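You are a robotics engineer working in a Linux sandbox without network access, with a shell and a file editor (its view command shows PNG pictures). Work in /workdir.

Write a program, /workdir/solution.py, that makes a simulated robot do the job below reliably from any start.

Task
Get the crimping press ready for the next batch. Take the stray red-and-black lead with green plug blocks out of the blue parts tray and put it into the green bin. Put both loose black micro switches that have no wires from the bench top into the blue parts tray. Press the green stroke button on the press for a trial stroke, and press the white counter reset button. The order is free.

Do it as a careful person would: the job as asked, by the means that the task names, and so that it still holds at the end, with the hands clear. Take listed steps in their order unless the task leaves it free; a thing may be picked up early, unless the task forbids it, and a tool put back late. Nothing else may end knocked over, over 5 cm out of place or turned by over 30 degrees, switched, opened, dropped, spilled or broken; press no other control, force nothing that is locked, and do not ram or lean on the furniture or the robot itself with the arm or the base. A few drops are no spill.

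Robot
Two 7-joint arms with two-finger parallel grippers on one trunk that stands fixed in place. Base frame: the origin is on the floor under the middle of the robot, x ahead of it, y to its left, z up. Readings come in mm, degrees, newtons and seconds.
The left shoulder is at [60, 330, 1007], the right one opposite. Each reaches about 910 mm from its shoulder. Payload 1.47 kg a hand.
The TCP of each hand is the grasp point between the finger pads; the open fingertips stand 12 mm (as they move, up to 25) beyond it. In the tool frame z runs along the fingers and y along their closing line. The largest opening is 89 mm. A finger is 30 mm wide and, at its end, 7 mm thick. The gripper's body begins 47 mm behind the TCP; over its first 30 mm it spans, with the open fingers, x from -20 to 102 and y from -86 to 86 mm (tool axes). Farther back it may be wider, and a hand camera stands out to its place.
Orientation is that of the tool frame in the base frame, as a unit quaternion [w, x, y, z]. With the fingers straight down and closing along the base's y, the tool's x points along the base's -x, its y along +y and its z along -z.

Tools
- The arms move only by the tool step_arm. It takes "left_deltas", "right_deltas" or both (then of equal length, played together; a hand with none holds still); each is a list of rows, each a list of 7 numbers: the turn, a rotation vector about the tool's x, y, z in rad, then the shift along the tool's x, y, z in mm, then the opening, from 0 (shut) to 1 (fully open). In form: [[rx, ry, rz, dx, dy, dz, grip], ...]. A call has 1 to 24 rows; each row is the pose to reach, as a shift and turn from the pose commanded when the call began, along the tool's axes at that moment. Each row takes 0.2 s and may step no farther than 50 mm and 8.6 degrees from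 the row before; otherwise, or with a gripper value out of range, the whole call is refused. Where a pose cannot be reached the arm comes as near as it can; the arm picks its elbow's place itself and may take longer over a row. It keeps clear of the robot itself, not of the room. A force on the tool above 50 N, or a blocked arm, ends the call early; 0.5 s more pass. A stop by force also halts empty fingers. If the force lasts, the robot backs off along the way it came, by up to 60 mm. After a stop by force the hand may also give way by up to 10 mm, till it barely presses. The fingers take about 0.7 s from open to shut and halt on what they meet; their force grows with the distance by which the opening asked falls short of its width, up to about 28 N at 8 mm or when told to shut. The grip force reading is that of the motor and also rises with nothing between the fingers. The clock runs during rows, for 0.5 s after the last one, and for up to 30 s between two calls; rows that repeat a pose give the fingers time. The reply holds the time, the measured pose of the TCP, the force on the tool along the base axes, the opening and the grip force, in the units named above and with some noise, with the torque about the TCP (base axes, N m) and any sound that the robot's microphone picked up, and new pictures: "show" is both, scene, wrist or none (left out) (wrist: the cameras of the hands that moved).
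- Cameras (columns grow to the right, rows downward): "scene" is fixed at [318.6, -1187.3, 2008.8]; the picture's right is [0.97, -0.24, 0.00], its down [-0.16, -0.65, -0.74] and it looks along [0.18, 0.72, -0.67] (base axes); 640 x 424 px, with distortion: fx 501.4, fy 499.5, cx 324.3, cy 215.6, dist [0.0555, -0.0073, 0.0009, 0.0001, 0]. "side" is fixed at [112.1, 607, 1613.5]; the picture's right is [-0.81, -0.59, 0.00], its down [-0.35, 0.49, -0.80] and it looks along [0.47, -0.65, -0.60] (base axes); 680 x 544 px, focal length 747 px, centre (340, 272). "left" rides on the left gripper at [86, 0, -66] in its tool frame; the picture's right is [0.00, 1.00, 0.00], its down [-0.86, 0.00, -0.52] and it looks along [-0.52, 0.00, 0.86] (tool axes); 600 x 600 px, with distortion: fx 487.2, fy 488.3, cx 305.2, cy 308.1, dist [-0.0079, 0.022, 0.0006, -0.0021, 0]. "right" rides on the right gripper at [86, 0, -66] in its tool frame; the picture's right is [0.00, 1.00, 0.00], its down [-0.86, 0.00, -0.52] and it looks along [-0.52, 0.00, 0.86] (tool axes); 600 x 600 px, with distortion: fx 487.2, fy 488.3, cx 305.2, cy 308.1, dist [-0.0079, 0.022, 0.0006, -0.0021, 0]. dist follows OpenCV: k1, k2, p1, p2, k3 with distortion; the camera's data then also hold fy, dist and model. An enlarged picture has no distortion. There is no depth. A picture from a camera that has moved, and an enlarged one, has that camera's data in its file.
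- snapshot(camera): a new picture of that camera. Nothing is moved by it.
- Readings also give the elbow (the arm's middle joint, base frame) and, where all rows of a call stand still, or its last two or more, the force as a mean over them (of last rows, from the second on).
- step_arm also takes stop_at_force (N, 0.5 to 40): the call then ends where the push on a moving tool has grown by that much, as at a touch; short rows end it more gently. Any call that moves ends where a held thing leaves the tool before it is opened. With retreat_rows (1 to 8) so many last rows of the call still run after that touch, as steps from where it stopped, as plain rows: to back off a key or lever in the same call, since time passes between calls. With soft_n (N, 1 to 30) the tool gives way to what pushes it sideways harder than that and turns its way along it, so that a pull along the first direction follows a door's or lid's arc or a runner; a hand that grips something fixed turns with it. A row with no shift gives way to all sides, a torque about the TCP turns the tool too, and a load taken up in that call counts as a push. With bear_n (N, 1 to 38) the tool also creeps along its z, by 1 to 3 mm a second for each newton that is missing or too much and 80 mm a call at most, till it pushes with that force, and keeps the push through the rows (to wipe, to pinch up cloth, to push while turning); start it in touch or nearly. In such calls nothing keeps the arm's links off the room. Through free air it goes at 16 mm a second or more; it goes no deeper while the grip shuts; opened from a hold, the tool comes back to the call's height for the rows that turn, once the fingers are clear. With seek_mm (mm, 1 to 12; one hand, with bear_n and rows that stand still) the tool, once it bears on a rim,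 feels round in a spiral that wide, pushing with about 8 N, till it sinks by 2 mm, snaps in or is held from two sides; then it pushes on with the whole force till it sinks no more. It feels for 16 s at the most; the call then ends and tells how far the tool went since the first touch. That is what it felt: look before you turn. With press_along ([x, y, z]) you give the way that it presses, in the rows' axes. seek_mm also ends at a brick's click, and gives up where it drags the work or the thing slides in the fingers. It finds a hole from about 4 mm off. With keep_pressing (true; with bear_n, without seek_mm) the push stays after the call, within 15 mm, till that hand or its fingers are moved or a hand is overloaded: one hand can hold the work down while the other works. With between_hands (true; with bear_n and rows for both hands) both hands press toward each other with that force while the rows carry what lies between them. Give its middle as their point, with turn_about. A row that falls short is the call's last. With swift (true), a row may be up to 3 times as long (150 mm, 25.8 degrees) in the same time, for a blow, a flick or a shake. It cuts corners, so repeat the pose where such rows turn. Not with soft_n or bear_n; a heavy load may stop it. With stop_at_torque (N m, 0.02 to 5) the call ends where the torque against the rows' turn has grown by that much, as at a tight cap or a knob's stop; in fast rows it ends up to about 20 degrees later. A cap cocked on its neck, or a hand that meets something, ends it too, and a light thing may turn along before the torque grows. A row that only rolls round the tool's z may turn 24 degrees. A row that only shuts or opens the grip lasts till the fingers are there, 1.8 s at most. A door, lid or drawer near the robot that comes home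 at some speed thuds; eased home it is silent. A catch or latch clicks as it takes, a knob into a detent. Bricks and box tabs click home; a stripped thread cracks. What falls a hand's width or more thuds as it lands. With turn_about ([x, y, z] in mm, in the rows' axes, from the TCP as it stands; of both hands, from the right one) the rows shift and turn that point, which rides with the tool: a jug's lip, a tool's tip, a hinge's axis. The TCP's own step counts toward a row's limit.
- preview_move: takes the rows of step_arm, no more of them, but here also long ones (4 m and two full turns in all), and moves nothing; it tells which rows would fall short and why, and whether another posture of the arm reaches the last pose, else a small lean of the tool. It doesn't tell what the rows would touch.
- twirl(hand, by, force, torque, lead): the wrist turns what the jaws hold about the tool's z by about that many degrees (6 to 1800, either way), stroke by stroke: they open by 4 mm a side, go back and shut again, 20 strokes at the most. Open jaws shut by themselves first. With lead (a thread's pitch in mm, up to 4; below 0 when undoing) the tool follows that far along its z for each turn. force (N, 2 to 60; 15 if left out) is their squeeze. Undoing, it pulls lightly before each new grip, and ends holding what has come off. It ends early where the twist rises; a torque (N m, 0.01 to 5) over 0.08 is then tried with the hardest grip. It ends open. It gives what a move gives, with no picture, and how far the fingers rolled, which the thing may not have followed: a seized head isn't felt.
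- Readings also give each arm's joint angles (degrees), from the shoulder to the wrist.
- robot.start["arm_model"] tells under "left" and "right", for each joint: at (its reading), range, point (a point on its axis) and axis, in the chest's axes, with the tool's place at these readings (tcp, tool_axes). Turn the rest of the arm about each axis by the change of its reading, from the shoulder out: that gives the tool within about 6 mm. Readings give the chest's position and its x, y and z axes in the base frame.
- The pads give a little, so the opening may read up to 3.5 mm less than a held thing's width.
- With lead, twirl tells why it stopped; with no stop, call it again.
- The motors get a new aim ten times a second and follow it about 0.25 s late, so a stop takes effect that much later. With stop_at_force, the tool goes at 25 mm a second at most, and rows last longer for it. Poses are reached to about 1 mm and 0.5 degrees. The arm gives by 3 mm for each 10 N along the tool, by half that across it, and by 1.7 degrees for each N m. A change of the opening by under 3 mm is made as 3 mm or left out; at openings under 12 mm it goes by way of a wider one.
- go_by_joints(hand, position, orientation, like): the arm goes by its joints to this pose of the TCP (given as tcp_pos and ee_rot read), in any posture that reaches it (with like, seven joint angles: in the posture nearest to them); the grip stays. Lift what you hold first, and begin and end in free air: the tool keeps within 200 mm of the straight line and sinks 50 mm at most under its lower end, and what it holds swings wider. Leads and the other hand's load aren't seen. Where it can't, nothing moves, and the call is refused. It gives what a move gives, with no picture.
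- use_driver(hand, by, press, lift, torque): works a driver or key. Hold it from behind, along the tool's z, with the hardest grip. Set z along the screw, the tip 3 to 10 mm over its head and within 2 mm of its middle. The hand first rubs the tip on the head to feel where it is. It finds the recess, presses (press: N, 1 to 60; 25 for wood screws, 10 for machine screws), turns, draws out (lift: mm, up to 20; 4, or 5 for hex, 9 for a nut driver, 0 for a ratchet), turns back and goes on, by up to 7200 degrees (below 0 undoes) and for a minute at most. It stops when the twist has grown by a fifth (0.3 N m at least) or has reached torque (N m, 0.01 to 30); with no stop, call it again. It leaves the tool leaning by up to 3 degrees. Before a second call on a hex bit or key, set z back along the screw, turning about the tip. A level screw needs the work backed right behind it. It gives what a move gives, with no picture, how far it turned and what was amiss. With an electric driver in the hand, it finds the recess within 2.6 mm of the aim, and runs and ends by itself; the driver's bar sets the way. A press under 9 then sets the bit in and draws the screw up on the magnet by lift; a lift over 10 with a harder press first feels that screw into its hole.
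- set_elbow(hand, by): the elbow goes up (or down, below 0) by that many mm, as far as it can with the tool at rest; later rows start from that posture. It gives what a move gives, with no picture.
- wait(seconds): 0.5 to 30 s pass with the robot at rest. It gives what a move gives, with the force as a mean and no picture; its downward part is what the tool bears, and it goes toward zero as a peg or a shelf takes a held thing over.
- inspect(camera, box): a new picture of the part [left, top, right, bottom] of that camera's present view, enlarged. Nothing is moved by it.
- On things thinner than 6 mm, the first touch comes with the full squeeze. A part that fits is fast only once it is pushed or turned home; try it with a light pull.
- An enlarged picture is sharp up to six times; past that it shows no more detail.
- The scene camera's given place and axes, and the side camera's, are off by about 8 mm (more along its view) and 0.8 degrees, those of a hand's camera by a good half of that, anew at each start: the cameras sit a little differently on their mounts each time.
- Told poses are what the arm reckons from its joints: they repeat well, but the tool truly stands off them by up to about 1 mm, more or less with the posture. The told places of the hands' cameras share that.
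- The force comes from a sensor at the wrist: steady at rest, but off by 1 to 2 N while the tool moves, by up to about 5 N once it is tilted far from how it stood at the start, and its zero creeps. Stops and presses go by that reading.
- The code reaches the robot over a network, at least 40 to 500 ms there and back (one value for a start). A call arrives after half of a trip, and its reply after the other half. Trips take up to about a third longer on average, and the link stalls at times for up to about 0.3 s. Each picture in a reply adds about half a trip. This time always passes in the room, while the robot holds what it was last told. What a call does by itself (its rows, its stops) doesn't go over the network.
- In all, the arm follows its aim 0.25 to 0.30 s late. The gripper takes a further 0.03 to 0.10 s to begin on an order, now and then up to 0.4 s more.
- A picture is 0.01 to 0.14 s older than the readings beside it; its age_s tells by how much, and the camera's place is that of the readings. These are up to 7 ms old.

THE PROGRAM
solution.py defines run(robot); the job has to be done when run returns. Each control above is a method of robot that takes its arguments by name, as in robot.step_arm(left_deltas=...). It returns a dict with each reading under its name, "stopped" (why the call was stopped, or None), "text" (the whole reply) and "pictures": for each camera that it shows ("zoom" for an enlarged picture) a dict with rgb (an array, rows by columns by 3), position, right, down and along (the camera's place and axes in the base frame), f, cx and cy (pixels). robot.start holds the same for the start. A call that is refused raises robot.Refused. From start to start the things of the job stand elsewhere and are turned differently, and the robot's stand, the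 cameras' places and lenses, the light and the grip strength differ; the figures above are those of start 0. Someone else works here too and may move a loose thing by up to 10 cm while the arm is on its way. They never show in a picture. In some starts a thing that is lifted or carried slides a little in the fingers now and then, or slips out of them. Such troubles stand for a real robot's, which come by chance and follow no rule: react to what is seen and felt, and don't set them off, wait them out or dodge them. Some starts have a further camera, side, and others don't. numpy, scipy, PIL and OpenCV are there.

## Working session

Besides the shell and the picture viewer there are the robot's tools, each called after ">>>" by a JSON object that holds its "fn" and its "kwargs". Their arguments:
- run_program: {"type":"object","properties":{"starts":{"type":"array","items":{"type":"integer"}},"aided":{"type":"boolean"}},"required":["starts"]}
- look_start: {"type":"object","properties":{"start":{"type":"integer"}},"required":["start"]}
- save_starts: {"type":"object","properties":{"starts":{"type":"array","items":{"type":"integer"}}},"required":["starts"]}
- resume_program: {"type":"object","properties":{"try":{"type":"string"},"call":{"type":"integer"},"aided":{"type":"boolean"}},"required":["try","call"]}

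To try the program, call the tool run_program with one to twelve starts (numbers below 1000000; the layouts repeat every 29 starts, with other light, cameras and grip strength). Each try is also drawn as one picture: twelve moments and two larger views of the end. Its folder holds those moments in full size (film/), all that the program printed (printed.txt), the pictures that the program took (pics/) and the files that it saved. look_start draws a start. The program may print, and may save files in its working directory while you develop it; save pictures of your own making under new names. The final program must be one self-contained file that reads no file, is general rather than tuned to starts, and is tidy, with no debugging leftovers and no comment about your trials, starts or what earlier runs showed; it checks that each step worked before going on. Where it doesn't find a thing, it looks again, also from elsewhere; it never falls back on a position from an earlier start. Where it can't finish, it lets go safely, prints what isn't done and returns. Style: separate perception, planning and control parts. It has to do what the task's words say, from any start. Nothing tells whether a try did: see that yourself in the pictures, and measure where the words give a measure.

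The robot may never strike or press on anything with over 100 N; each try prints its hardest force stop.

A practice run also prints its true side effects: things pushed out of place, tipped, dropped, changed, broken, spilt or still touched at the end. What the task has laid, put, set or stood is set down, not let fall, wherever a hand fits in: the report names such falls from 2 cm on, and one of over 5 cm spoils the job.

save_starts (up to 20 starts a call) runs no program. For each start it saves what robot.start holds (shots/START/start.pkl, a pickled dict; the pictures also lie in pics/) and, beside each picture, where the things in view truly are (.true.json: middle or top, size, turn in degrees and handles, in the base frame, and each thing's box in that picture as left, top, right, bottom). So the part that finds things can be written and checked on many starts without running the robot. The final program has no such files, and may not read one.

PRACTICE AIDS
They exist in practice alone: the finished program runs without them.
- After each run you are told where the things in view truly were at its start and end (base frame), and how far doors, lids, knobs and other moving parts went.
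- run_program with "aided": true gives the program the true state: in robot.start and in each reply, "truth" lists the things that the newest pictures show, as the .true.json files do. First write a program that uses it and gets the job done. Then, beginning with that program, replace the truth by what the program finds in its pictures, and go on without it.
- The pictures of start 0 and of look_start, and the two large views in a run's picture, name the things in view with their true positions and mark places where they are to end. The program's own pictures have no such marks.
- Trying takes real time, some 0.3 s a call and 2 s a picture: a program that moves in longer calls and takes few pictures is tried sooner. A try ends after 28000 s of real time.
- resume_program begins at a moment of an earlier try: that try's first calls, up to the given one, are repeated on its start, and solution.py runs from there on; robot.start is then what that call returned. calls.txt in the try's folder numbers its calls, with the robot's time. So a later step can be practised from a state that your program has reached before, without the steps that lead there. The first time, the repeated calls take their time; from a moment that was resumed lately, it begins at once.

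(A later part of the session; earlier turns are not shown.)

>>> {"fn": "run_program", "kwargs": {"starts": [234,218,239,220,243,221,269,275,236,248,252,227]}}

```text
start 234: the program ran to its end; ended at 394 s after 158 calls; force stops 0; side effects: none; picture: runs/032_start234/film.png
truly, at the start (base frame, mm): ferrite of the front lead middle [759.0, -116.0, 822.0], turned -77.0 degrees; parts bin middle [463.0, -450.0, 812.0], turned -179.0 degrees; spare micro switch middle [487.0, -184.0, 753.0], turned 56.0 degrees; parts tray middle [754.0, -90.0, 790.0], turned -78.0 degrees; spare micro switch middle [689.0, -408.0, 753.0], turned -33.0 degrees; stroke button middle [610.0, 148.0, 1128.0], slid to -0.0 (shut 0.0, open 4.0); counter reset button middle [610.0, 198.0, 1128.0], slid to -0.0 (shut 0.0, open 4.0); press power switch middle [606.0, 249.0, 1128.0], turned to 90.0 degrees (shut 0.0, open 90.0); terminal reel middle [569.0, 250.0, 1500.0], turned to 0.0 degrees (shut -190.0, open 360.0); press ram middle [619.0, 187.0, 944.0], slid to 0.0 (shut 0.0, open 30.0)
truly, at the end (base frame, mm): ferrite of the front lead middle [464.0, -454.0, 761.0], turned 85.0 degrees; parts bin middle [463.0, -450.0, 813.0], turned -179.0 degrees; spare micro switch middle [731.0, -126.0, 818.0], turned 57.0 degrees; parts tray middle [754.0, -90.0, 790.0], turned -78.0 degrees; spare micro switch middle [741.0, -177.0, 818.0], turned -34.0 degrees; stroke button middle [610.0, 148.0, 1128.0], slid to -0.0 (shut 0.0, open 4.0); counter reset button middle [610.0, 198.0, 1128.0], slid to -0.0 (shut 0.0, open 4.0); press power switch middle [606.0, 249.0, 1128.0], turned to 90.0 degrees (shut 0.0, open 90.0); plug block middle [409.0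, -366.0, 761.0], turned 107.0 degrees; plug block middle [425.0, -380.0, 758.0], turned 133.0 degrees; black wire middle [439.0, -409.0, 758.0]; red wire middle [452.0, -412.0, 758.0]; tenth switch lever middle [444.0, -183.0, 753.0], turned to -0.0 degrees (shut 0.0, open 16.0); black wire middle [450.0, -491.0, 759.0]; micro switch middle [446.0, -170.0, 755.0], turned -101.0 degrees; red wire middle [455.0, -495.0, 758.0]
truly, parts that move: stroke button slides from 0 (shut) to 4 (open) mm: -0 at the start, -0 to 4 on the way, -0 at the end; counter reset button slides from 0 (shut) to 4 (open) mm: -0 at the start, -0 to 4 on the way, -0 at the end; press power switch turns from 0 (shut) to 90 (open) degrees: 90 at the start, 90 to 90 on the way, 90 at the end; terminal reel turns from -190 (shut) to 360 (open) degrees: 0 at the start, 0 to 0 on the way, 0 at the end; press ram slides from 0 (shut) to 30 (open) mm: 0 at the start, 0 to 0 on the way, 0 at the end; sixteenth switch lever turns from 0 (shut) to 16 (open) degrees: -0 at the start, -0 to -0 on the way, -0 at the end; spent carrier strip turns from -25 (shut) to 40 (open) degrees: -23.7 at the start, -23.7 to -23.7 on the way, -23.7 at the end; ninth switch lever turns from 0 (shut) to 16 (open) degrees: -0 at the start, -0 to -0 on the way, -0 at the end
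The press is ready.

start 218: the program ran to its end; ended at 346 s after 170 calls; force stops 0; side effects: none; picture: runs/032_start218/film.png
truly, at the start (base frame, mm): ferrite of the front lead middle [777.0, -69.0, 822.0], turned -69.0 degrees; parts bin middle [567.0, -381.0, 812.0], turned 90.0 degrees; spare micro switch middle [532.0, -201.0, 753.0], turned -10.0 degrees; parts tray middle [805.0, -39.0, 790.0], turned -78.0 degrees; spare micro switch middle [516.0, -246.0, 753.0], turned 57.0 degrees; stroke button middle [660.0, 198.0, 1128.0], slid to -0.0 (shut 0.0, open 4.0); counter reset button middle [660.0, 248.0, 1128.0], slid to -0.0 (shut 0.0, open 4.0); press power switch middle [656.0, 299.0, 1128.0], turned to 90.0 degrees (shut 0.0, open 90.0); terminal reel middle [619.0, 300.0, 1500.0], turned to 0.0 degrees (shut -190.0, open 360.0)
truly, at the end (base frame, mm): ferrite of the front lead middle [558.0, -382.0, 761.0], turned -12.0 degrees; parts bin middle [567.0, -381.0, 813.0], turned 90.0 degrees; spare micro switch middle [762.0, -134.0, 818.0], turned -11.0 degrees; parts tray middle [805.0, -39.0, 790.0], turned -78.0 degrees; spare micro switch middle [756.0, -78.0, 818.0], turned 56.0 degrees; stroke button middle [660.0, 198.0, 1128.0], slid to -0.0 (shut 0.0, open 4.0); counter reset button middle [660.0, 248.0, 1128.0], slid to -0.0 (shut 0.0, open 4.0); press power switch middle [656.0, 299.0, 1128.0], turned to 90.0 degrees (shut 0.0, open 90.0); red wire middle [518.0, -368.0, 758.0]; black wire middle [523.0, -364.0, 759.0]
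truly, parts that move: stroke button slides from 0 (shut) to 4 (open) mm: -0 at the start, -0 to 4 on the way, -0 at the end; counter reset button slides from 0 (shut) to 4 (open) mm: -0 at the start, -0 to 4 on the way, -0 at the end; press power switch turns from 0 (shut) to 90 (open) degrees: 90 at the start, 90 to 90 on the way, 90 at the end; terminal reel turns from -190 (shut) to 360 (open) degrees: 0 at the start, 0 to 0 on the way, 0 at the end; press ram slides from 0 (shut) to 30 (open) mm: 0 at the start, 0 to 0 on the way, 0 at the end; spent carrier strip turns from -25 (shut) to 40 (open) degrees: -23.7 at the start, -23.7 to -23.7 on the way, -23.7 at the end; ninth switch lever turns from 0 (shut) to 16 (open) degrees: -0 at the start, -0 to -0 on the way, -0 at the end; fourteenth switch lever turns from 0 (shut) to 16 (open) degrees: -0 at the start, -0 to -0 on the way, -0 at the end
The press is ready.

start 239: the program ran to its end; ended at 403 s after 162 calls; force stops 0; side effects: none; picture: runs/032_start239/film.png
truly, at the start (base frame, mm): ferrite of the front lead middle [720.0, -113.0, 822.0], turned -74.0 degrees; parts bin middle [515.0, -506.0, 812.0], turned 78.0 degrees; spare micro switch middle [501.0, -145.0, 755.0], turned -150.0 degrees; parts tray middle [754.0, -89.0, 790.0], turned -79.0 degrees; spare micro switch middle [430.0, -361.0, 753.0], turned -45.0 degrees; stroke button middle [610.0, 148.0, 1128.0], slid to -0.0 (shut 0.0, open 4.0); counter reset button middle [610.0, 198.0, 1128.0], slid to -0.0 (shut 0.0, open 4.0); press power switch middle [606.0, 249.0, 1128.0], turned to 90.0 degrees (shut 0.0, open 90.0); terminal reel middle [569.0, 250.0, 1500.0], turned to 0.0 degrees (shut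 -190.0, open 360.0); press ram middle [619.0, 187.0, 944.0], slid to 0.0 (shut 0.0, open 30.0)
truly, at the end (base frame, mm): ferrite of the front lead middle [523.0, -511.0, 761.0], turned 157.0 degrees; parts bin middle [515.0, -506.0, 812.0], turned 78.0 degrees; spare micro switch middle [732.0, -122.0, 818.0], turned -152.0 degrees; parts tray middle [754.0, -89.0, 790.0], turned -79.0 degrees; spare micro switch middle [737.0, -172.0, 818.0], turned -44.0 degrees; stroke button middle [610.0, 148.0, 1128.0], slid to -0.0 (shut 0.0, open 4.0); counter reset button middle [610.0, 198.0, 1128.0], slid to -0.0 (shut 0.0, open 4.0); press power switch middle [606.0, 249.0, 1128.0], turned to 90.0 degrees (shut 0.0, open 90.0); tenth switch lever middle [455.0, -179.0, 753.0], turned to -0.0 degrees (shut 0.0, open 16.0); micro switch middle [456.0, -166.0, 755.0], turned -95.0 degrees; terminal reel middle [569.0, 250.0, 1500.0], turned to 0.0 degrees (shut -190.0, open 360.0)
truly, parts that move: stroke button slides from 0 (shut) to 4 (open) mm: -0 at the start, -0 to 4 on the way, -0 at the end; counter reset button slides from 0 (shut) to 4 (open) mm: -0 at the start, -0 to 4 on the way, -0 at the end; press power switch turns from 0 (shut) to 90 (open) degrees: 90 at the start, 90 to 90 on the way, 90 at the end; terminal reel turns from -190 (shut) to 360 (open) degrees: 0 at the start, 0 to 0 on the way, 0 at the end; press ram slides from 0 (shut) to 30 (open) mm: 0 at the start, 0 to 0 on the way, 0 at the end; sixteenth switch lever turns from 0 (shut) to 16 (open) degrees: -0 at the start, -0 to -0 on the way, -0 at the end; spent carrier strip turns from -25 (shut) to 40 (open) degrees: -23.7 at the start, -23.7 to -23.7 on the way, -23.7 at the end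; ninth switch lever turns from 0 (shut) to 16 (open) degrees: -0 at the start, -0 to -0 on the way, -0 at the end
The press is ready.

start 220: the program ran to its end; ended at 353 s after 159 calls; force stops 0; side effects: none; picture: runs/032_start220/film.png
truly, at the start (base frame, mm): ferrite of the front lead middle [772.0, -71.0, 822.0], turned -71.0 degrees; parts bin middle [573.0, -563.0, 812.0], turned -169.0 degrees; spare micro switch middle [624.0, -276.0, 753.0], turned -106.0 degrees; parts tray middle [805.0, -39.0, 790.0], turned -78.0 degrees; spare micro switch middle [705.0, -294.0, 753.0], turned 31.0 degrees; stroke button middle [660.0, 198.0, 1128.0], slid to -0.0 (shut 0.0, open 4.0); counter reset button middle [660.0, 248.0, 1128.0], slid to -0.0 (shut 0.0, open 4.0); press power switch middle [656.0, 299.0, 1128.0], turned to 90.0 degrees (shut 0.0, open 90.0); terminal reel middle [619.0, 300.0, 1500.0], turned to 0.0 degrees (shut -190.0, open 360.0); press ram middle [669.0, 237.0, 944.0], slid to 0.0 (shut 0.0, open 30.0)
truly, at the end (base frame, mm): ferrite of the front lead middle [571.0, -565.0, 761.0], turned 90.0 degrees; parts bin middle [573.0, -563.0, 812.0], turned -169.0 degrees; spare micro switch middle [753.0, -79.0, 818.0], turned -106.0 degrees; parts tray middle [805.0, -39.0, 790.0], turned -78.0 degrees; spare micro switch middle [798.0, -127.0, 818.0], turned 26.0 degrees; stroke button middle [660.0, 198.0, 1128.0], slid to -0.0 (shut 0.0, open 4.0); counter reset button middle [660.0, 248.0, 1128.0], slid to -0.0 (shut 0.0, open 4.0); press power switch middle [656.0, 299.0, 1128.0], turned to 90.0 degrees (shut 0.0, open 90.0)
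truly, parts that move: stroke button slides from 0 (shut) to 4 (open) mm: -0 at the start, -0 to 4 on the way, -0 at the end; counter reset button slides from 0 (shut) to 4 (open) mm: -0 at the start, -0 to 4 on the way, -0 at the end; press power switch turns from 0 (shut) to 90 (open) degrees: 90 at the start, 90 to 90 on the way, 90 at the end; terminal reel turns from -190 (shut) to 360 (open) degrees: 0 at the start, 0 to 0 on the way, 0 at the end; press ram slides from 0 (shut) to 30 (open) mm: 0 at the start, 0 to 0 on the way, 0 at the end; spent carrier strip turns from -25 (shut) to 40 (open) degrees: -23.7 at the start, -23.7 to -23.7 on the way, -23.7 at the end; ninth switch lever turns from 0 (shut) to 16 (open) degrees: -0 at the start, -0 to -0 on the way, -0 at the end; seventh switch lever turns from 0 (shut) to 16 (open) degrees: -0 at the start, -0 to -0 on the way, -0 at the end
The press is ready.

start 243: the program ran to its end; ended at 393 s after 172 calls; force stops 0; side effects: none; picture: runs/032_start243/film.png
truly, at the start (base frame, mm): ferrite of the front lead middle [725.0, -68.0, 822.0], turned -76.0 degrees; parts bin middle [523.0, -570.0, 812.0], turned 174.0 degrees; spare micro switch middle [433.0, -286.0, 753.0], turned -99.0 degrees; parts tray middle [755.0, -39.0, 790.0], turned -78.0 degrees; spare micro switch middle [668.0, -277.0, 753.0], turned -92.0 degrees; stroke button middle [610.0, 198.0, 1128.0], slid to -0.0 (shut 0.0, open 4.0); counter reset button middle [610.0, 248.0, 1128.0], slid to -0.0 (shut 0.0, open 4.0); press power switch middle [606.0, 299.0, 1128.0], turned to 90.0 degrees (shut 0.0, open 90.0); terminal reel middle [569.0, 300.0, 1500.0], turned to 0.0 degrees (shut -190.0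, open 360.0); press ram middle [619.0, 237.0, 944.0], slid to 0.0 (shut 0.0, open 30.0)
truly, at the end (base frame, mm): ferrite of the front lead middle [519.0, -574.0, 761.0], turned 73.0 degrees; parts bin middle [523.0, -570.0, 812.0], turned 174.0 degrees; spare micro switch middle [701.0, -75.0, 818.0], turned -99.0 degrees; parts tray middle [755.0, -39.0, 790.0], turned -78.0 degrees; spare micro switch middle [740.0, -121.0, 818.0], turned -92.0 degrees; stroke button middle [610.0, 198.0, 1128.0], slid to -0.0 (shut 0.0, open 4.0); counter reset button middle [610.0, 248.0, 1128.0], slid to -0.0 (shut 0.0, open 4.0); press power switch middle [606.0, 299.0, 1128.0], turned to 90.0 degrees (shut 0.0, open 90.0); terminal reel middle [569.0, 300.0, 1500.0], turned to 0.0 degrees (shut -190.0, open 360.0); plug block middle [486.0, -476.0, 761.0], turned 94.0 degrees
truly, parts that move: stroke button slides from 0 (shut) to 4 (open) mm: -0 at the start, -0 to 4 on the way, -0 at the end; counter reset button slides from 0 (shut) to 4 (open) mm: -0 at the start, -0 to 4 on the way, -0 at the end; press power switch turns from 0 (shut) to 90 (open) degrees: 90 at the start, 90 to 90 on the way, 90 at the end; terminal reel turns from -190 (shut) to 360 (open) degrees: 0 at the start, 0 to 0 on the way, 0 at the end; press ram slides from 0 (shut) to 30 (open) mm: 0 at the start, 0 to 0 on the way, 0 at the end; sixteenth switch lever turns from 0 (shut) to 16 (open) degrees: -0 at the start, -0 to -0 on the way, -0 at the end; spent carrier strip turns from -25 (shut) to 40 (open) degrees: -23.7 at the start, -23.7 to -23.7 on the way, -23.7 at the end; ninth switch lever turns from 0 (shut) to 16 (open) degrees: -0 at the start, -0 to -0 on the way, -0 at the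 end
The press is ready.

start 221: the program ran to its end; ended at 344 s after 164 calls; force stops 0; side effects: none; picture: runs/032_start221/film.png
truly, at the start (base frame, mm): ferrite of the front lead middle [720.0, -19.0, 822.0], turned -71.0 degrees; parts bin middle [566.0, -452.0, 812.0], turned -177.0 degrees; spare micro switch middle [423.0, -254.0, 753.0], turned -16.0 degrees; parts tray middle [755.0, 11.0, 790.0], turned -78.0 degrees; spare micro switch middle [635.0, -267.0, 753.0], turned 77.0 degrees; stroke button middle [610.0, 248.0, 1128.0], slid to -0.0 (shut 0.0, open 4.0); counter reset button middle [610.0, 298.0, 1128.0], slid to -0.0 (shut 0.0, open 4.0); press power switch middle [606.0, 349.0, 1128.0], turned to 90.0 degrees (shut 0.0, open 90.0); terminal reel middle [569.0, 350.0, 1500.0], turned to 0.0 degrees (shut -190.0, open 360.0); press ram middle [619.0, 287.0, 944.0], slid to 0.0 (shut 0.0, open 30.0)
truly, at the end (base frame, mm): ferrite of the front lead middle [565.0, -453.0, 761.0], turned 87.0 degrees; parts bin middle [566.0, -452.0, 812.0], turned -177.0 degrees; spare micro switch middle [730.0, -22.0, 818.0], turned -16.0 degrees; parts tray middle [755.0, 11.0, 790.0], turned -78.0 degrees; spare micro switch middle [741.0, -84.0, 818.0], turned 76.0 degrees; stroke button middle [610.0, 248.0, 1128.0], slid to -0.0 (shut 0.0, open 4.0); counter reset button middle [610.0, 298.0, 1128.0], slid to -0.0 (shut 0.0, open 4.0); press power switch middle [606.0, 349.0, 1128.0], turned to 90.0 degrees (shut 0.0, open 90.0); terminal reel middle [569.0, 350.0, 1500.0], turned to 0.0 degrees (shut -190.0, open 360.0); plug block middle [508.0, -367.0, 761.0], turned 109.0 degrees; plug block middle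 [525.0, -380.0, 758.0], turned 134.0 degrees; press ram middle [619.0, 287.0, 944.0], slid to 0.0 (shut 0.0, open 30.0)
truly, parts that move: stroke button slides from 0 (shut) to 4 (open) mm: -0 at the start, -0 to 4 on the way, -0 at the end; counter reset button slides from 0 (shut) to 4 (open) mm: -0 at the start, -0 to 4 on the way, -0 at the end; press power switch turns from 0 (shut) to 90 (open) degrees: 90 at the start, 90 to 90 on the way, 90 at the end; terminal reel turns from -190 (shut) to 360 (open) degrees: 0 at the start, 0 to 0 on the way, 0 at the end; press ram slides from 0 (shut) to 30 (open) mm: 0 at the start, 0 to 0 on the way, 0 at the end; sixteenth switch lever turns from 0 (shut) to 16 (open) degrees: -0 at the start, -0 to -0 on the way, -0 at the end; spent carrier strip turns from -25 (shut) to 40 (open) degrees: -23.7 at the start, -23.7 to -23.7 on the way, -23.7 at the end; ninth switch lever turns from 0 (shut) to 16 (open) degrees: -0 at the start, -0 to -0 on the way, -0 at the end
The press is ready.

start 269: the program ran to its end; ended at 346 s after 160 calls; force stops 0; side effects: none; picture: runs/032_start269/film.png
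truly, at the start (base frame, mm): ferrite of the front lead middle [678.0, -12.0, 822.0], turned -78.0 degrees; parts bin middle [452.0, -551.0, 812.0], turned -59.0 degrees; spare micro switch middle [425.0, -103.0, 753.0], turned -26.0 degrees; parts tray middle [704.0, 11.0, 790.0], turned -79.0 degrees; spare micro switch middle [435.0, 2.0, 760.0], turned -89.0 degrees; stroke button middle [560.0, 248.0, 1128.0], slid to -0.0 (shut 0.0, open 4.0); counter reset button middle [560.0, 298.0, 1128.0], slid to -0.0 (shut 0.0, open 4.0); terminal reel middle [519.0, 350.0, 1500.0], turned to 0.0 degrees (shut -190.0, open 360.0); press power switch middle [556.0, 349.0, 1128.0], turned to 90.0 degrees (shut 0.0, open 90.0)
truly, at the end (base frame, mm): ferrite of the front lead middle [457.0, -551.0, 761.0], turned -161.0 degrees; parts bin middle [452.0, -551.0, 812.0], turned -59.0 degrees; spare micro switch middle [685.0, -49.0, 818.0], turned -26.0 degrees; parts tray middle [704.0, 11.0, 790.0], turned -79.0 degrees; spare micro switch middle [675.0, 6.0, 825.0], turned -88.0 degrees; stroke button middle [560.0, 248.0, 1128.0], slid to -0.0 (shut 0.0, open 4.0); counter reset button middle [560.0, 298.0, 1128.0], slid to -0.0 (shut 0.0, open 4.0); press power switch middle [556.0, 349.0, 1128.0], turned to 90.0 degrees (shut 0.0, open 90.0); terminal reel middle [519.0, 350.0, 1500.0], turned to 0.0 degrees (shut -190.0, open 360.0); press ram middle [569.0, 287.0, 944.0], slid to 0.0 (shut 0.0, open 30.0); check sheet middle [646.0, 465.0, 951.0], turned -92.0 degrees
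truly, parts that move: stroke button slides from 0 (shut) to 4 (open) mm: -0 at the start, -0 to 4 on the way, -0 at the end; counter reset button slides from 0 (shut) to 4 (open) mm: -0 at the start, -0 to 4 on the way, -0 at the end; terminal reel turns from -190 (shut) to 360 (open) degrees: 0 at the start, 0 to 0 on the way, 0 at the end; press power switch turns from 0 (shut) to 90 (open) degrees: 90 at the start, 90 to 90 on the way, 90 at the end; press ram slides from 0 (shut) to 30 (open) mm: 0 at the start, 0 to 0 on the way, 0 at the end; spent carrier strip turns from -25 (shut) to 40 (open) degrees: -23.7 at the start, -23.7 to -23.7 on the way, -23.7 at the end; ninth switch lever turns from 0 (shut) to 16 (open) degrees: -0 at the start, -0 to -0 on the way, -0 at the end; seventh switch lever turns from 0 (shut) to 16 (open) degrees: -0 at the start, -0 to -0 on the way, -0 at the end
The press is ready.

start 275: the program ran to its end; ended at 363 s after 158 calls; force stops 0; side effects: none; picture: runs/032_start275/film.png
truly, at the start (base frame, mm): ferrite of the front lead middle [720.0, -69.0, 822.0], turned -71.0 degrees; parts bin middle [527.0, -433.0, 812.0], turned -31.0 degrees; spare micro switch middle [545.0, -260.0, 753.0], turned 16.0 degrees; parts tray middle [754.0, -39.0, 790.0], turned -78.0 degrees; spare micro switch middle [424.0, -93.0, 753.0], turned 26.0 degrees; stroke button middle [610.0, 198.0, 1128.0], slid to -0.0 (shut 0.0, open 4.0); counter reset button middle [610.0, 248.0, 1128.0], slid to -0.0 (shut 0.0, open 4.0); press power switch middle [606.0, 299.0, 1128.0], turned to 90.0 degrees (shut 0.0, open 90.0); terminal reel middle [569.0, 300.0, 1500.0], turned to 0.0 degrees (shut -190.0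, open 360.0); press ram middle [619.0, 237.0, 944.0], slid to 0.0 (shut 0.0, open 30.0)
truly, at the end (base frame, mm): ferrite of the front lead middle [535.0, -427.0, 761.0], turned -133.0 degrees; parts bin middle [527.0, -433.0, 813.0], turned -31.0 degrees; spare micro switch middle [712.0, -131.0, 818.0], turned 19.0 degrees; parts tray middle [754.0, -39.0, 790.0], turned -78.0 degrees; spare micro switch middle [694.0, -53.0, 818.0], turned 26.0 degrees; stroke button middle [610.0, 198.0, 1128.0], slid to -0.0 (shut 0.0, open 4.0); counter reset button middle [610.0, 248.0, 1128.0], slid to -0.0 (shut 0.0, open 4.0); press power switch middle [606.0, 299.0, 1128.0], turned to 90.0 degrees (shut 0.0, open 90.0); terminal reel middle [569.0, 300.0, 1500.0], turned to 0.0 degrees (shut -190.0, open 360.0)
truly, parts that move: stroke button slides from 0 (shut) to 4 (open) mm: -0 at the start, -0 to 4 on the way, -0 at the end; counter reset button slides from 0 (shut) to 4 (open) mm: -0 at the start, -0 to 4 on the way, -0 at the end; press power switch turns from 0 (shut) to 90 (open) degrees: 90 at the start, 90 to 90 on the way, 90 at the end; terminal reel turns from -190 (shut) to 360 (open) degrees: 0 at the start, 0 to 0 on the way, 0 at the end; press ram slides from 0 (shut) to 30 (open) mm: 0 at the start, 0 to 0 on the way, 0 at the end; sixteenth switch lever turns from 0 (shut) to 16 (open) degrees: -0 at the start, -0 to -0 on the way, -0 at the end; spent carrier strip turns from -25 (shut) to 40 (open) degrees: -23.7 at the start, -23.7 to -23.7 on the way, -23.7 at the end; ninth switch lever turns from 0 (shut) to 16 (open) degrees: -0 at the start, -0 to -0 on the way, -0 at the end
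The press is ready.

start 236: the program ran to its end; ended at 346 s after 166 calls; force stops 0; side effects: none; picture: runs/032_start236/film.png
truly, at the start (base frame, mm): ferrite of the front lead middle [670.0, -69.0, 822.0], turned -70.0 degrees; parts bin middle [516.0, -402.0, 812.0], turned 7.0 degrees; spare micro switch middle [405.0, -194.0, 753.0], turned 20.0 degrees; parts tray middle [705.0, -39.0, 790.0], turned -78.0 degrees; spare micro switch middle [398.0, -269.0, 753.0], turned -153.0 degrees; stroke button middle [560.0, 198.0, 1128.0], slid to -0.0 (shut 0.0, open 4.0); counter reset button middle [560.0, 248.0, 1128.0], slid to -0.0 (shut 0.0, open 4.0); press power switch middle [556.0, 299.0, 1128.0], turned to 90.0 degrees (shut 0.0, open 90.0); terminal reel middle [519.0, 300.0, 1500.0], turned to 0.0 degrees (shut -190.0, open 360.0); press ram middle [569.0, 237.0, 944.0], slid to 0.0 (shut 0.0, open 30.0)
truly, at the end (base frame, mm): ferrite of the front lead middle [515.0, -405.0, 761.0], turned 86.0 degrees; parts bin middle [516.0, -402.0, 813.0], turned 7.0 degrees; spare micro switch middle [692.0, -128.0, 818.0], turned 21.0 degrees; parts tray middle [705.0, -39.0, 790.0], turned -78.0 degrees; spare micro switch middle [669.0, -81.0, 818.0], turned -149.0 degrees; stroke button middle [560.0, 198.0, 1128.0], slid to -0.0 (shut 0.0, open 4.0); counter reset button middle [560.0, 248.0, 1128.0], slid to -0.0 (shut 0.0, open 4.0); press power switch middle [556.0, 299.0, 1128.0], turned to 90.0 degrees (shut 0.0, open 90.0); terminal reel middle [519.0, 300.0, 1500.0], turned to 0.0 degrees (shut -190.0, open 360.0); plug block middle [459.0, -319.0, 761.0], turned 108.0 degrees; plug block middle [475.0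, -332.0, 758.0], turned 134.0 degrees; black wire middle [489.0, -361.0, 758.0]; red wire middle [502.0, -363.0, 758.0]; press ram middle [569.0, 237.0, 944.0], slid to 0.0 (shut 0.0, open 30.0); black wire middle [502.0, -443.0, 759.0]; check sheet middle [646.0, 415.0, 951.0], turned -92.0 degrees
truly, parts that move: stroke button slides from 0 (shut) to 4 (open) mm: -0 at the start, -0 to 4 on the way, -0 at the end; counter reset button slides from 0 (shut) to 4 (open) mm: -0 at the start, -0 to 4 on the way, -0 at the end; press power switch turns from 0 (shut) to 90 (open) degrees: 90 at the start, 90 to 90 on the way, 90 at the end; terminal reel turns from -190 (shut) to 360 (open) degrees: 0 at the start, 0 to 0 on the way, 0 at the end; press ram slides from 0 (shut) to 30 (open) mm: 0 at the start, 0 to 0 on the way, 0 at the end; spent carrier strip turns from -25 (shut) to 40 (open) degrees: -23.7 at the start, -23.7 to -23.7 on the way, -23.7 at the end; ninth switch lever turns from 0 (shut) to 16 (open) degrees: -0 at the start, -0 to -0 on the way, -0 at the end; seventh switch lever turns from 0 (shut) to 16 (open) degrees: -0 at the start, -0 to -0 on the way, -0 at the end
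The press is ready.

start 248: the program ran to its end; ended at 398 s after 197 calls; force stops 0; side effects: none; picture: runs/032_start248/film.png
truly, at the start (base frame, mm): ferrite of the front lead middle [720.0, 131.0, 822.0], turned -71.0 degrees; parts bin middle [525.0, -363.0, 812.0], turned -172.0 degrees; spare micro switch middle [484.0, -204.0, 753.0], turned 65.0 degrees; parts tray middle [754.0, 162.0, 790.0], turned -79.0 degrees; spare micro switch middle [429.0, -31.0, 753.0], turned -97.0 degrees; stroke button middle [610.0, 398.0, 1128.0], slid to -0.0 (shut 0.0, open 4.0); counter reset button middle [610.0, 448.0, 1128.0], slid to -0.0 (shut 0.0, open 4.0); press power switch middle [606.0, 499.0, 1128.0], turned to 90.0 degrees (shut 0.0, open 90.0)
truly, at the end (base frame, mm): ferrite of the front lead middle [526.0, -363.0, 761.0], turned 92.0 degrees; parts bin middle [525.0, -363.0, 812.0], turned -172.0 degrees; spare micro switch middle [774.0, 87.0, 818.0], turned 56.0 degrees; parts tray middle [754.0, 162.0, 790.0], turned -79.0 degrees; spare micro switch middle [711.0, 66.0, 818.0], turned -96.0 degrees; stroke button middle [610.0, 398.0, 1128.0], slid to -0.0 (shut 0.0, open 4.0); counter reset button middle [610.0, 448.0, 1128.0], slid to -0.0 (shut 0.0, open 4.0); press power switch middle [606.0, 499.0, 1128.0], turned to 90.0 degrees (shut 0.0, open 90.0); terminal reel middle [569.0, 500.0, 1500.0], turned to 0.0 degrees (shut -190.0, open 360.0); plug block middle [461.0, -284.0, 761.0], turned 114.0 degrees; plug block middle [479.0, -295.0, 758.0], turned 139.0 degrees; black wire middle [496.0, -322.0, 758.0]; press ram middle [619.0, 437.0, 944.0], slid to 0.0 (shut 0.0, open 30.0); red wire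 middle [509.0, -323.0, 758.0]; black wire middle [518.0, -402.0, 759.0]; red wire middle [523.0, -406.0, 758.0]
truly, parts that move: stroke button slides from 0 (shut) to 4 (open) mm: -0 at the start, -0 to 4 on the way, -0 at the end; counter reset button slides from 0 (shut) to 4 (open) mm: -0 at the start, -0 to 4 on the way, -0 at the end; press power switch turns from 0 (shut) to 90 (open) degrees: 90 at the start, 90 to 90 on the way, 90 at the end; press ram slides from 0 (shut) to 30 (open) mm: 0 at the start, 0 to 0 on the way, 0 at the end; sixteenth switch lever turns from 0 (shut) to 16 (open) degrees: -0 at the start, -0 to -0 on the way, -0 at the end; ninth switch lever turns from 0 (shut) to 16 (open) degrees: -0 at the start, -0 to -0 on the way, -0 at the end; terminal reel turns from -190 (shut) to 360 (open) degrees: 0 at the start, 0 to 0 on the way, 0 at the end; spent carrier strip turns from -25 (shut) to 40 (open) degrees: -23.7 at the start, -23.7 to -23.7 on the way, -23.7 at the end
The press is ready.

start 252: the program ran to its end; ended at 332 s after 155 calls; force stops 0; side effects: none; picture: runs/032_start252/film.png
truly, at the start (base frame, mm): ferrite of the front lead middle [727.0, -72.0, 822.0], turned -72.0 degrees; parts bin middle [504.0, -624.0, 812.0], turned -91.0 degrees; spare micro switch middle [431.0, -66.0, 753.0], turned 86.0 degrees; parts tray middle [755.0, -39.0, 790.0], turned -78.0 degrees; spare micro switch middle [612.0, -318.0, 753.0], turned 8.0 degrees; stroke button middle [610.0, 198.0, 1128.0], slid to -0.0 (shut 0.0, open 4.0); counter reset button middle [610.0, 248.0, 1128.0], slid to -0.0 (shut 0.0, open 4.0); press power switch middle [606.0, 299.0, 1128.0], turned to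 90.0 degrees (shut 0.0, open 90.0); terminal reel middle [569.0, 300.0, 1500.0], turned to 0.0 degrees (shut -190.0, open 360.0)
truly, at the end (base frame, mm): ferrite of the front lead middle [509.0, -628.0, 761.0], turned 168.0 degrees; parts bin middle [504.0, -624.0, 812.0], turned -90.0 degrees; spare micro switch middle [697.0, -53.0, 818.0], turned 86.0 degrees; parts tray middle [755.0, -39.0, 790.0], turned -78.0 degrees; spare micro switch middle [741.0, -125.0, 818.0], turned 9.0 degrees; stroke button middle [610.0, 198.0, 1128.0], slid to -0.0 (shut 0.0, open 4.0); counter reset button middle [610.0, 248.0, 1128.0], slid to -0.0 (shut 0.0, open 4.0); press power switch middle [606.0, 299.0, 1128.0], turned to 90.0 degrees (shut 0.0, open 90.0); terminal reel middle [569.0, 300.0, 1500.0], turned to 0.0 degrees (shut -190.0, open 360.0)
truly, parts that move: stroke button slides from 0 (shut) to 4 (open) mm: -0 at the start, -0 to 4 on the way, -0 at the end; counter reset button slides from 0 (shut) to 4 (open) mm: -0 at the start, -0 to 4 on the way, -0 at the end; press power switch turns from 0 (shut) to 90 (open) degrees: 90 at the start, 90 to 90 on the way, 90 at the end; terminal reel turns from -190 (shut) to 360 (open) degrees: 0 at the start, 0 to 0 on the way, 0 at the end; press ram slides from 0 (shut) to 30 (open) mm: 0 at the start, 0 to 0 on the way, 0 at the end; sixteenth switch lever turns from 0 (shut) to 16 (open) degrees: -0 at the start, -0 to -0 on the way, -0 at the end; spent carrier strip turns from -25 (shut) to 40 (open) degrees: -23.7 at the start, -23.7 to -23.7 on the way, -23.7 at the end; ninth switch lever turns from 0 (shut) to 16 (open) degrees: -0 at the start, -0 to -0 on the way, -0 at the end
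The press is ready.

start 227: the program ran to its end; ended at 339 s after 160 calls; force stops 0; side effects: none; picture: runs/032_start227/film.png
truly, at the start (base frame, mm): ferrite of the front lead middle [722.0, 34.0, 822.0], turned -75.0 degrees; parts bin middle [479.0, -336.0, 812.0], turned -164.0 degrees; spare micro switch middle [440.0, -163.0, 753.0], turned -62.0 degrees; parts tray middle [753.0, 61.0, 790.0], turned -79.0 degrees; spare micro switch middle [617.0, -296.0, 753.0], turned -131.0 degrees; stroke button middle [610.0, 298.0, 1128.0], slid to -0.0 (shut 0.0, open 4.0); counter reset button middle [610.0, 348.0, 1128.0], slid to -0.0 (shut 0.0, open 4.0); terminal reel middle [569.0, 400.0, 1500.0], turned to 0.0 degrees (shut -190.0, open 360.0); press power switch middle [606.0, 399.0, 1128.0], turned to 90.0 degrees (shut 0.0, open 90.0)
truly, at the end (base frame, mm): ferrite of the front lead middle [477.0, -338.0, 761.0], turned 94.0 degrees; parts bin middle [479.0, -336.0, 813.0], turned -164.0 degrees; spare micro switch middle [710.0, -31.0, 818.0], turned -61.0 degrees; parts tray middle [753.0, 61.0, 790.0], turned -79.0 degrees; spare micro switch middle [767.0, -25.0, 818.0], turned -131.0 degrees; stroke button middle [610.0, 298.0, 1128.0], slid to -0.0 (shut 0.0, open 4.0); counter reset button middle [610.0, 348.0, 1128.0], slid to -0.0 (shut 0.0, open 4.0); press power switch middle [606.0, 399.0, 1128.0], turned to 90.0 degrees (shut 0.0, open 90.0); terminal reel middle [569.0, 400.0, 1500.0], turned to 0.0 degrees (shut -190.0, open 360.0); plug block middle [409.0, -261.0, 761.0], turned 116.0 degrees; plug block middle [427.0, -272.0, 758.0], turned 142.0 degrees; black wire middle [445.0, -298.0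, 758.0]; red wire middle [458.0, -299.0, 758.0]; press ram middle [619.0, 337.0, 944.0], slid to 0.0 (shut 0.0, open 30.0)
truly, parts that move: stroke button slides from 0 (shut) to 4 (open) mm: -0 at the start, -0 to 4 on the way, -0 at the end; counter reset button slides from 0 (shut) to 4 (open) mm: -0 at the start, -0 to 4 on the way, -0 at the end; terminal reel turns from -190 (shut) to 360 (open) degrees: 0 at the start, 0 to 0 on the way, 0 at the end; press power switch turns from 0 (shut) to 90 (open) degrees: 90 at the start, 90 to 90 on the way, 90 at the end; press ram slides from 0 (shut) to 30 (open) mm: 0 at the start, 0 to 0 on the way, 0 at the end; sixteenth switch lever turns from 0 (shut) to 16 (open) degrees: -0 at the start, -0 to -0 on the way, -0 at the end; spent carrier strip turns from -25 (shut) to 40 (open) degrees: -23.7 at the start, -23.7 to -23.7 on the way, -23.7 at the end; ninth switch lever turns from 0 (shut) to 16 (open) degrees: -0 at the start, -0 to -0 on the way, -0 at the end
The press is ready.
```

```bash
cd /workdir && md5sum solution.py backup/032/solution.py && for d in runs/032_start*; do echo "== $d: $(cat $d/printed.txt | tr '\n' '|')"; done; ls runs/032_start248; head -5 runs/032_start248/calls.txt; grep -il -E "thud|slip|left the|leaves" runs/032_start*/calls.txt
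```

```text
f9a4d8c2860280e6cd2f7d0be6c22a0d  solution.py
f9a4d8c2860280e6cd2f7d0be6c22a0d  backup/032/solution.py
== runs/032_start218: The press is ready.|
== runs/032_start220: The press is ready.|
== runs/032_start221: The press is ready.|
== runs/032_start227: The press is ready.|
== runs/032_start234: The press is ready.|
== runs/032_start236: The press is ready.|
== runs/032_start239: The press is ready.|
== runs/032_start243: The press is ready.|
== runs/032_start248: The press is ready.|
== runs/032_start252: The press is ready.|
== runs/032_start269: The press is ready.|
== runs/032_start275: The press is ready.|
calls.txt
film
film.png
pics
printed.txt
solution.py
1 2.5 s step_arm
2 2.5 s snapshot
3 4.0 s step_arm
4 4.0 s snapshot
5 6.1 s step_arm
```

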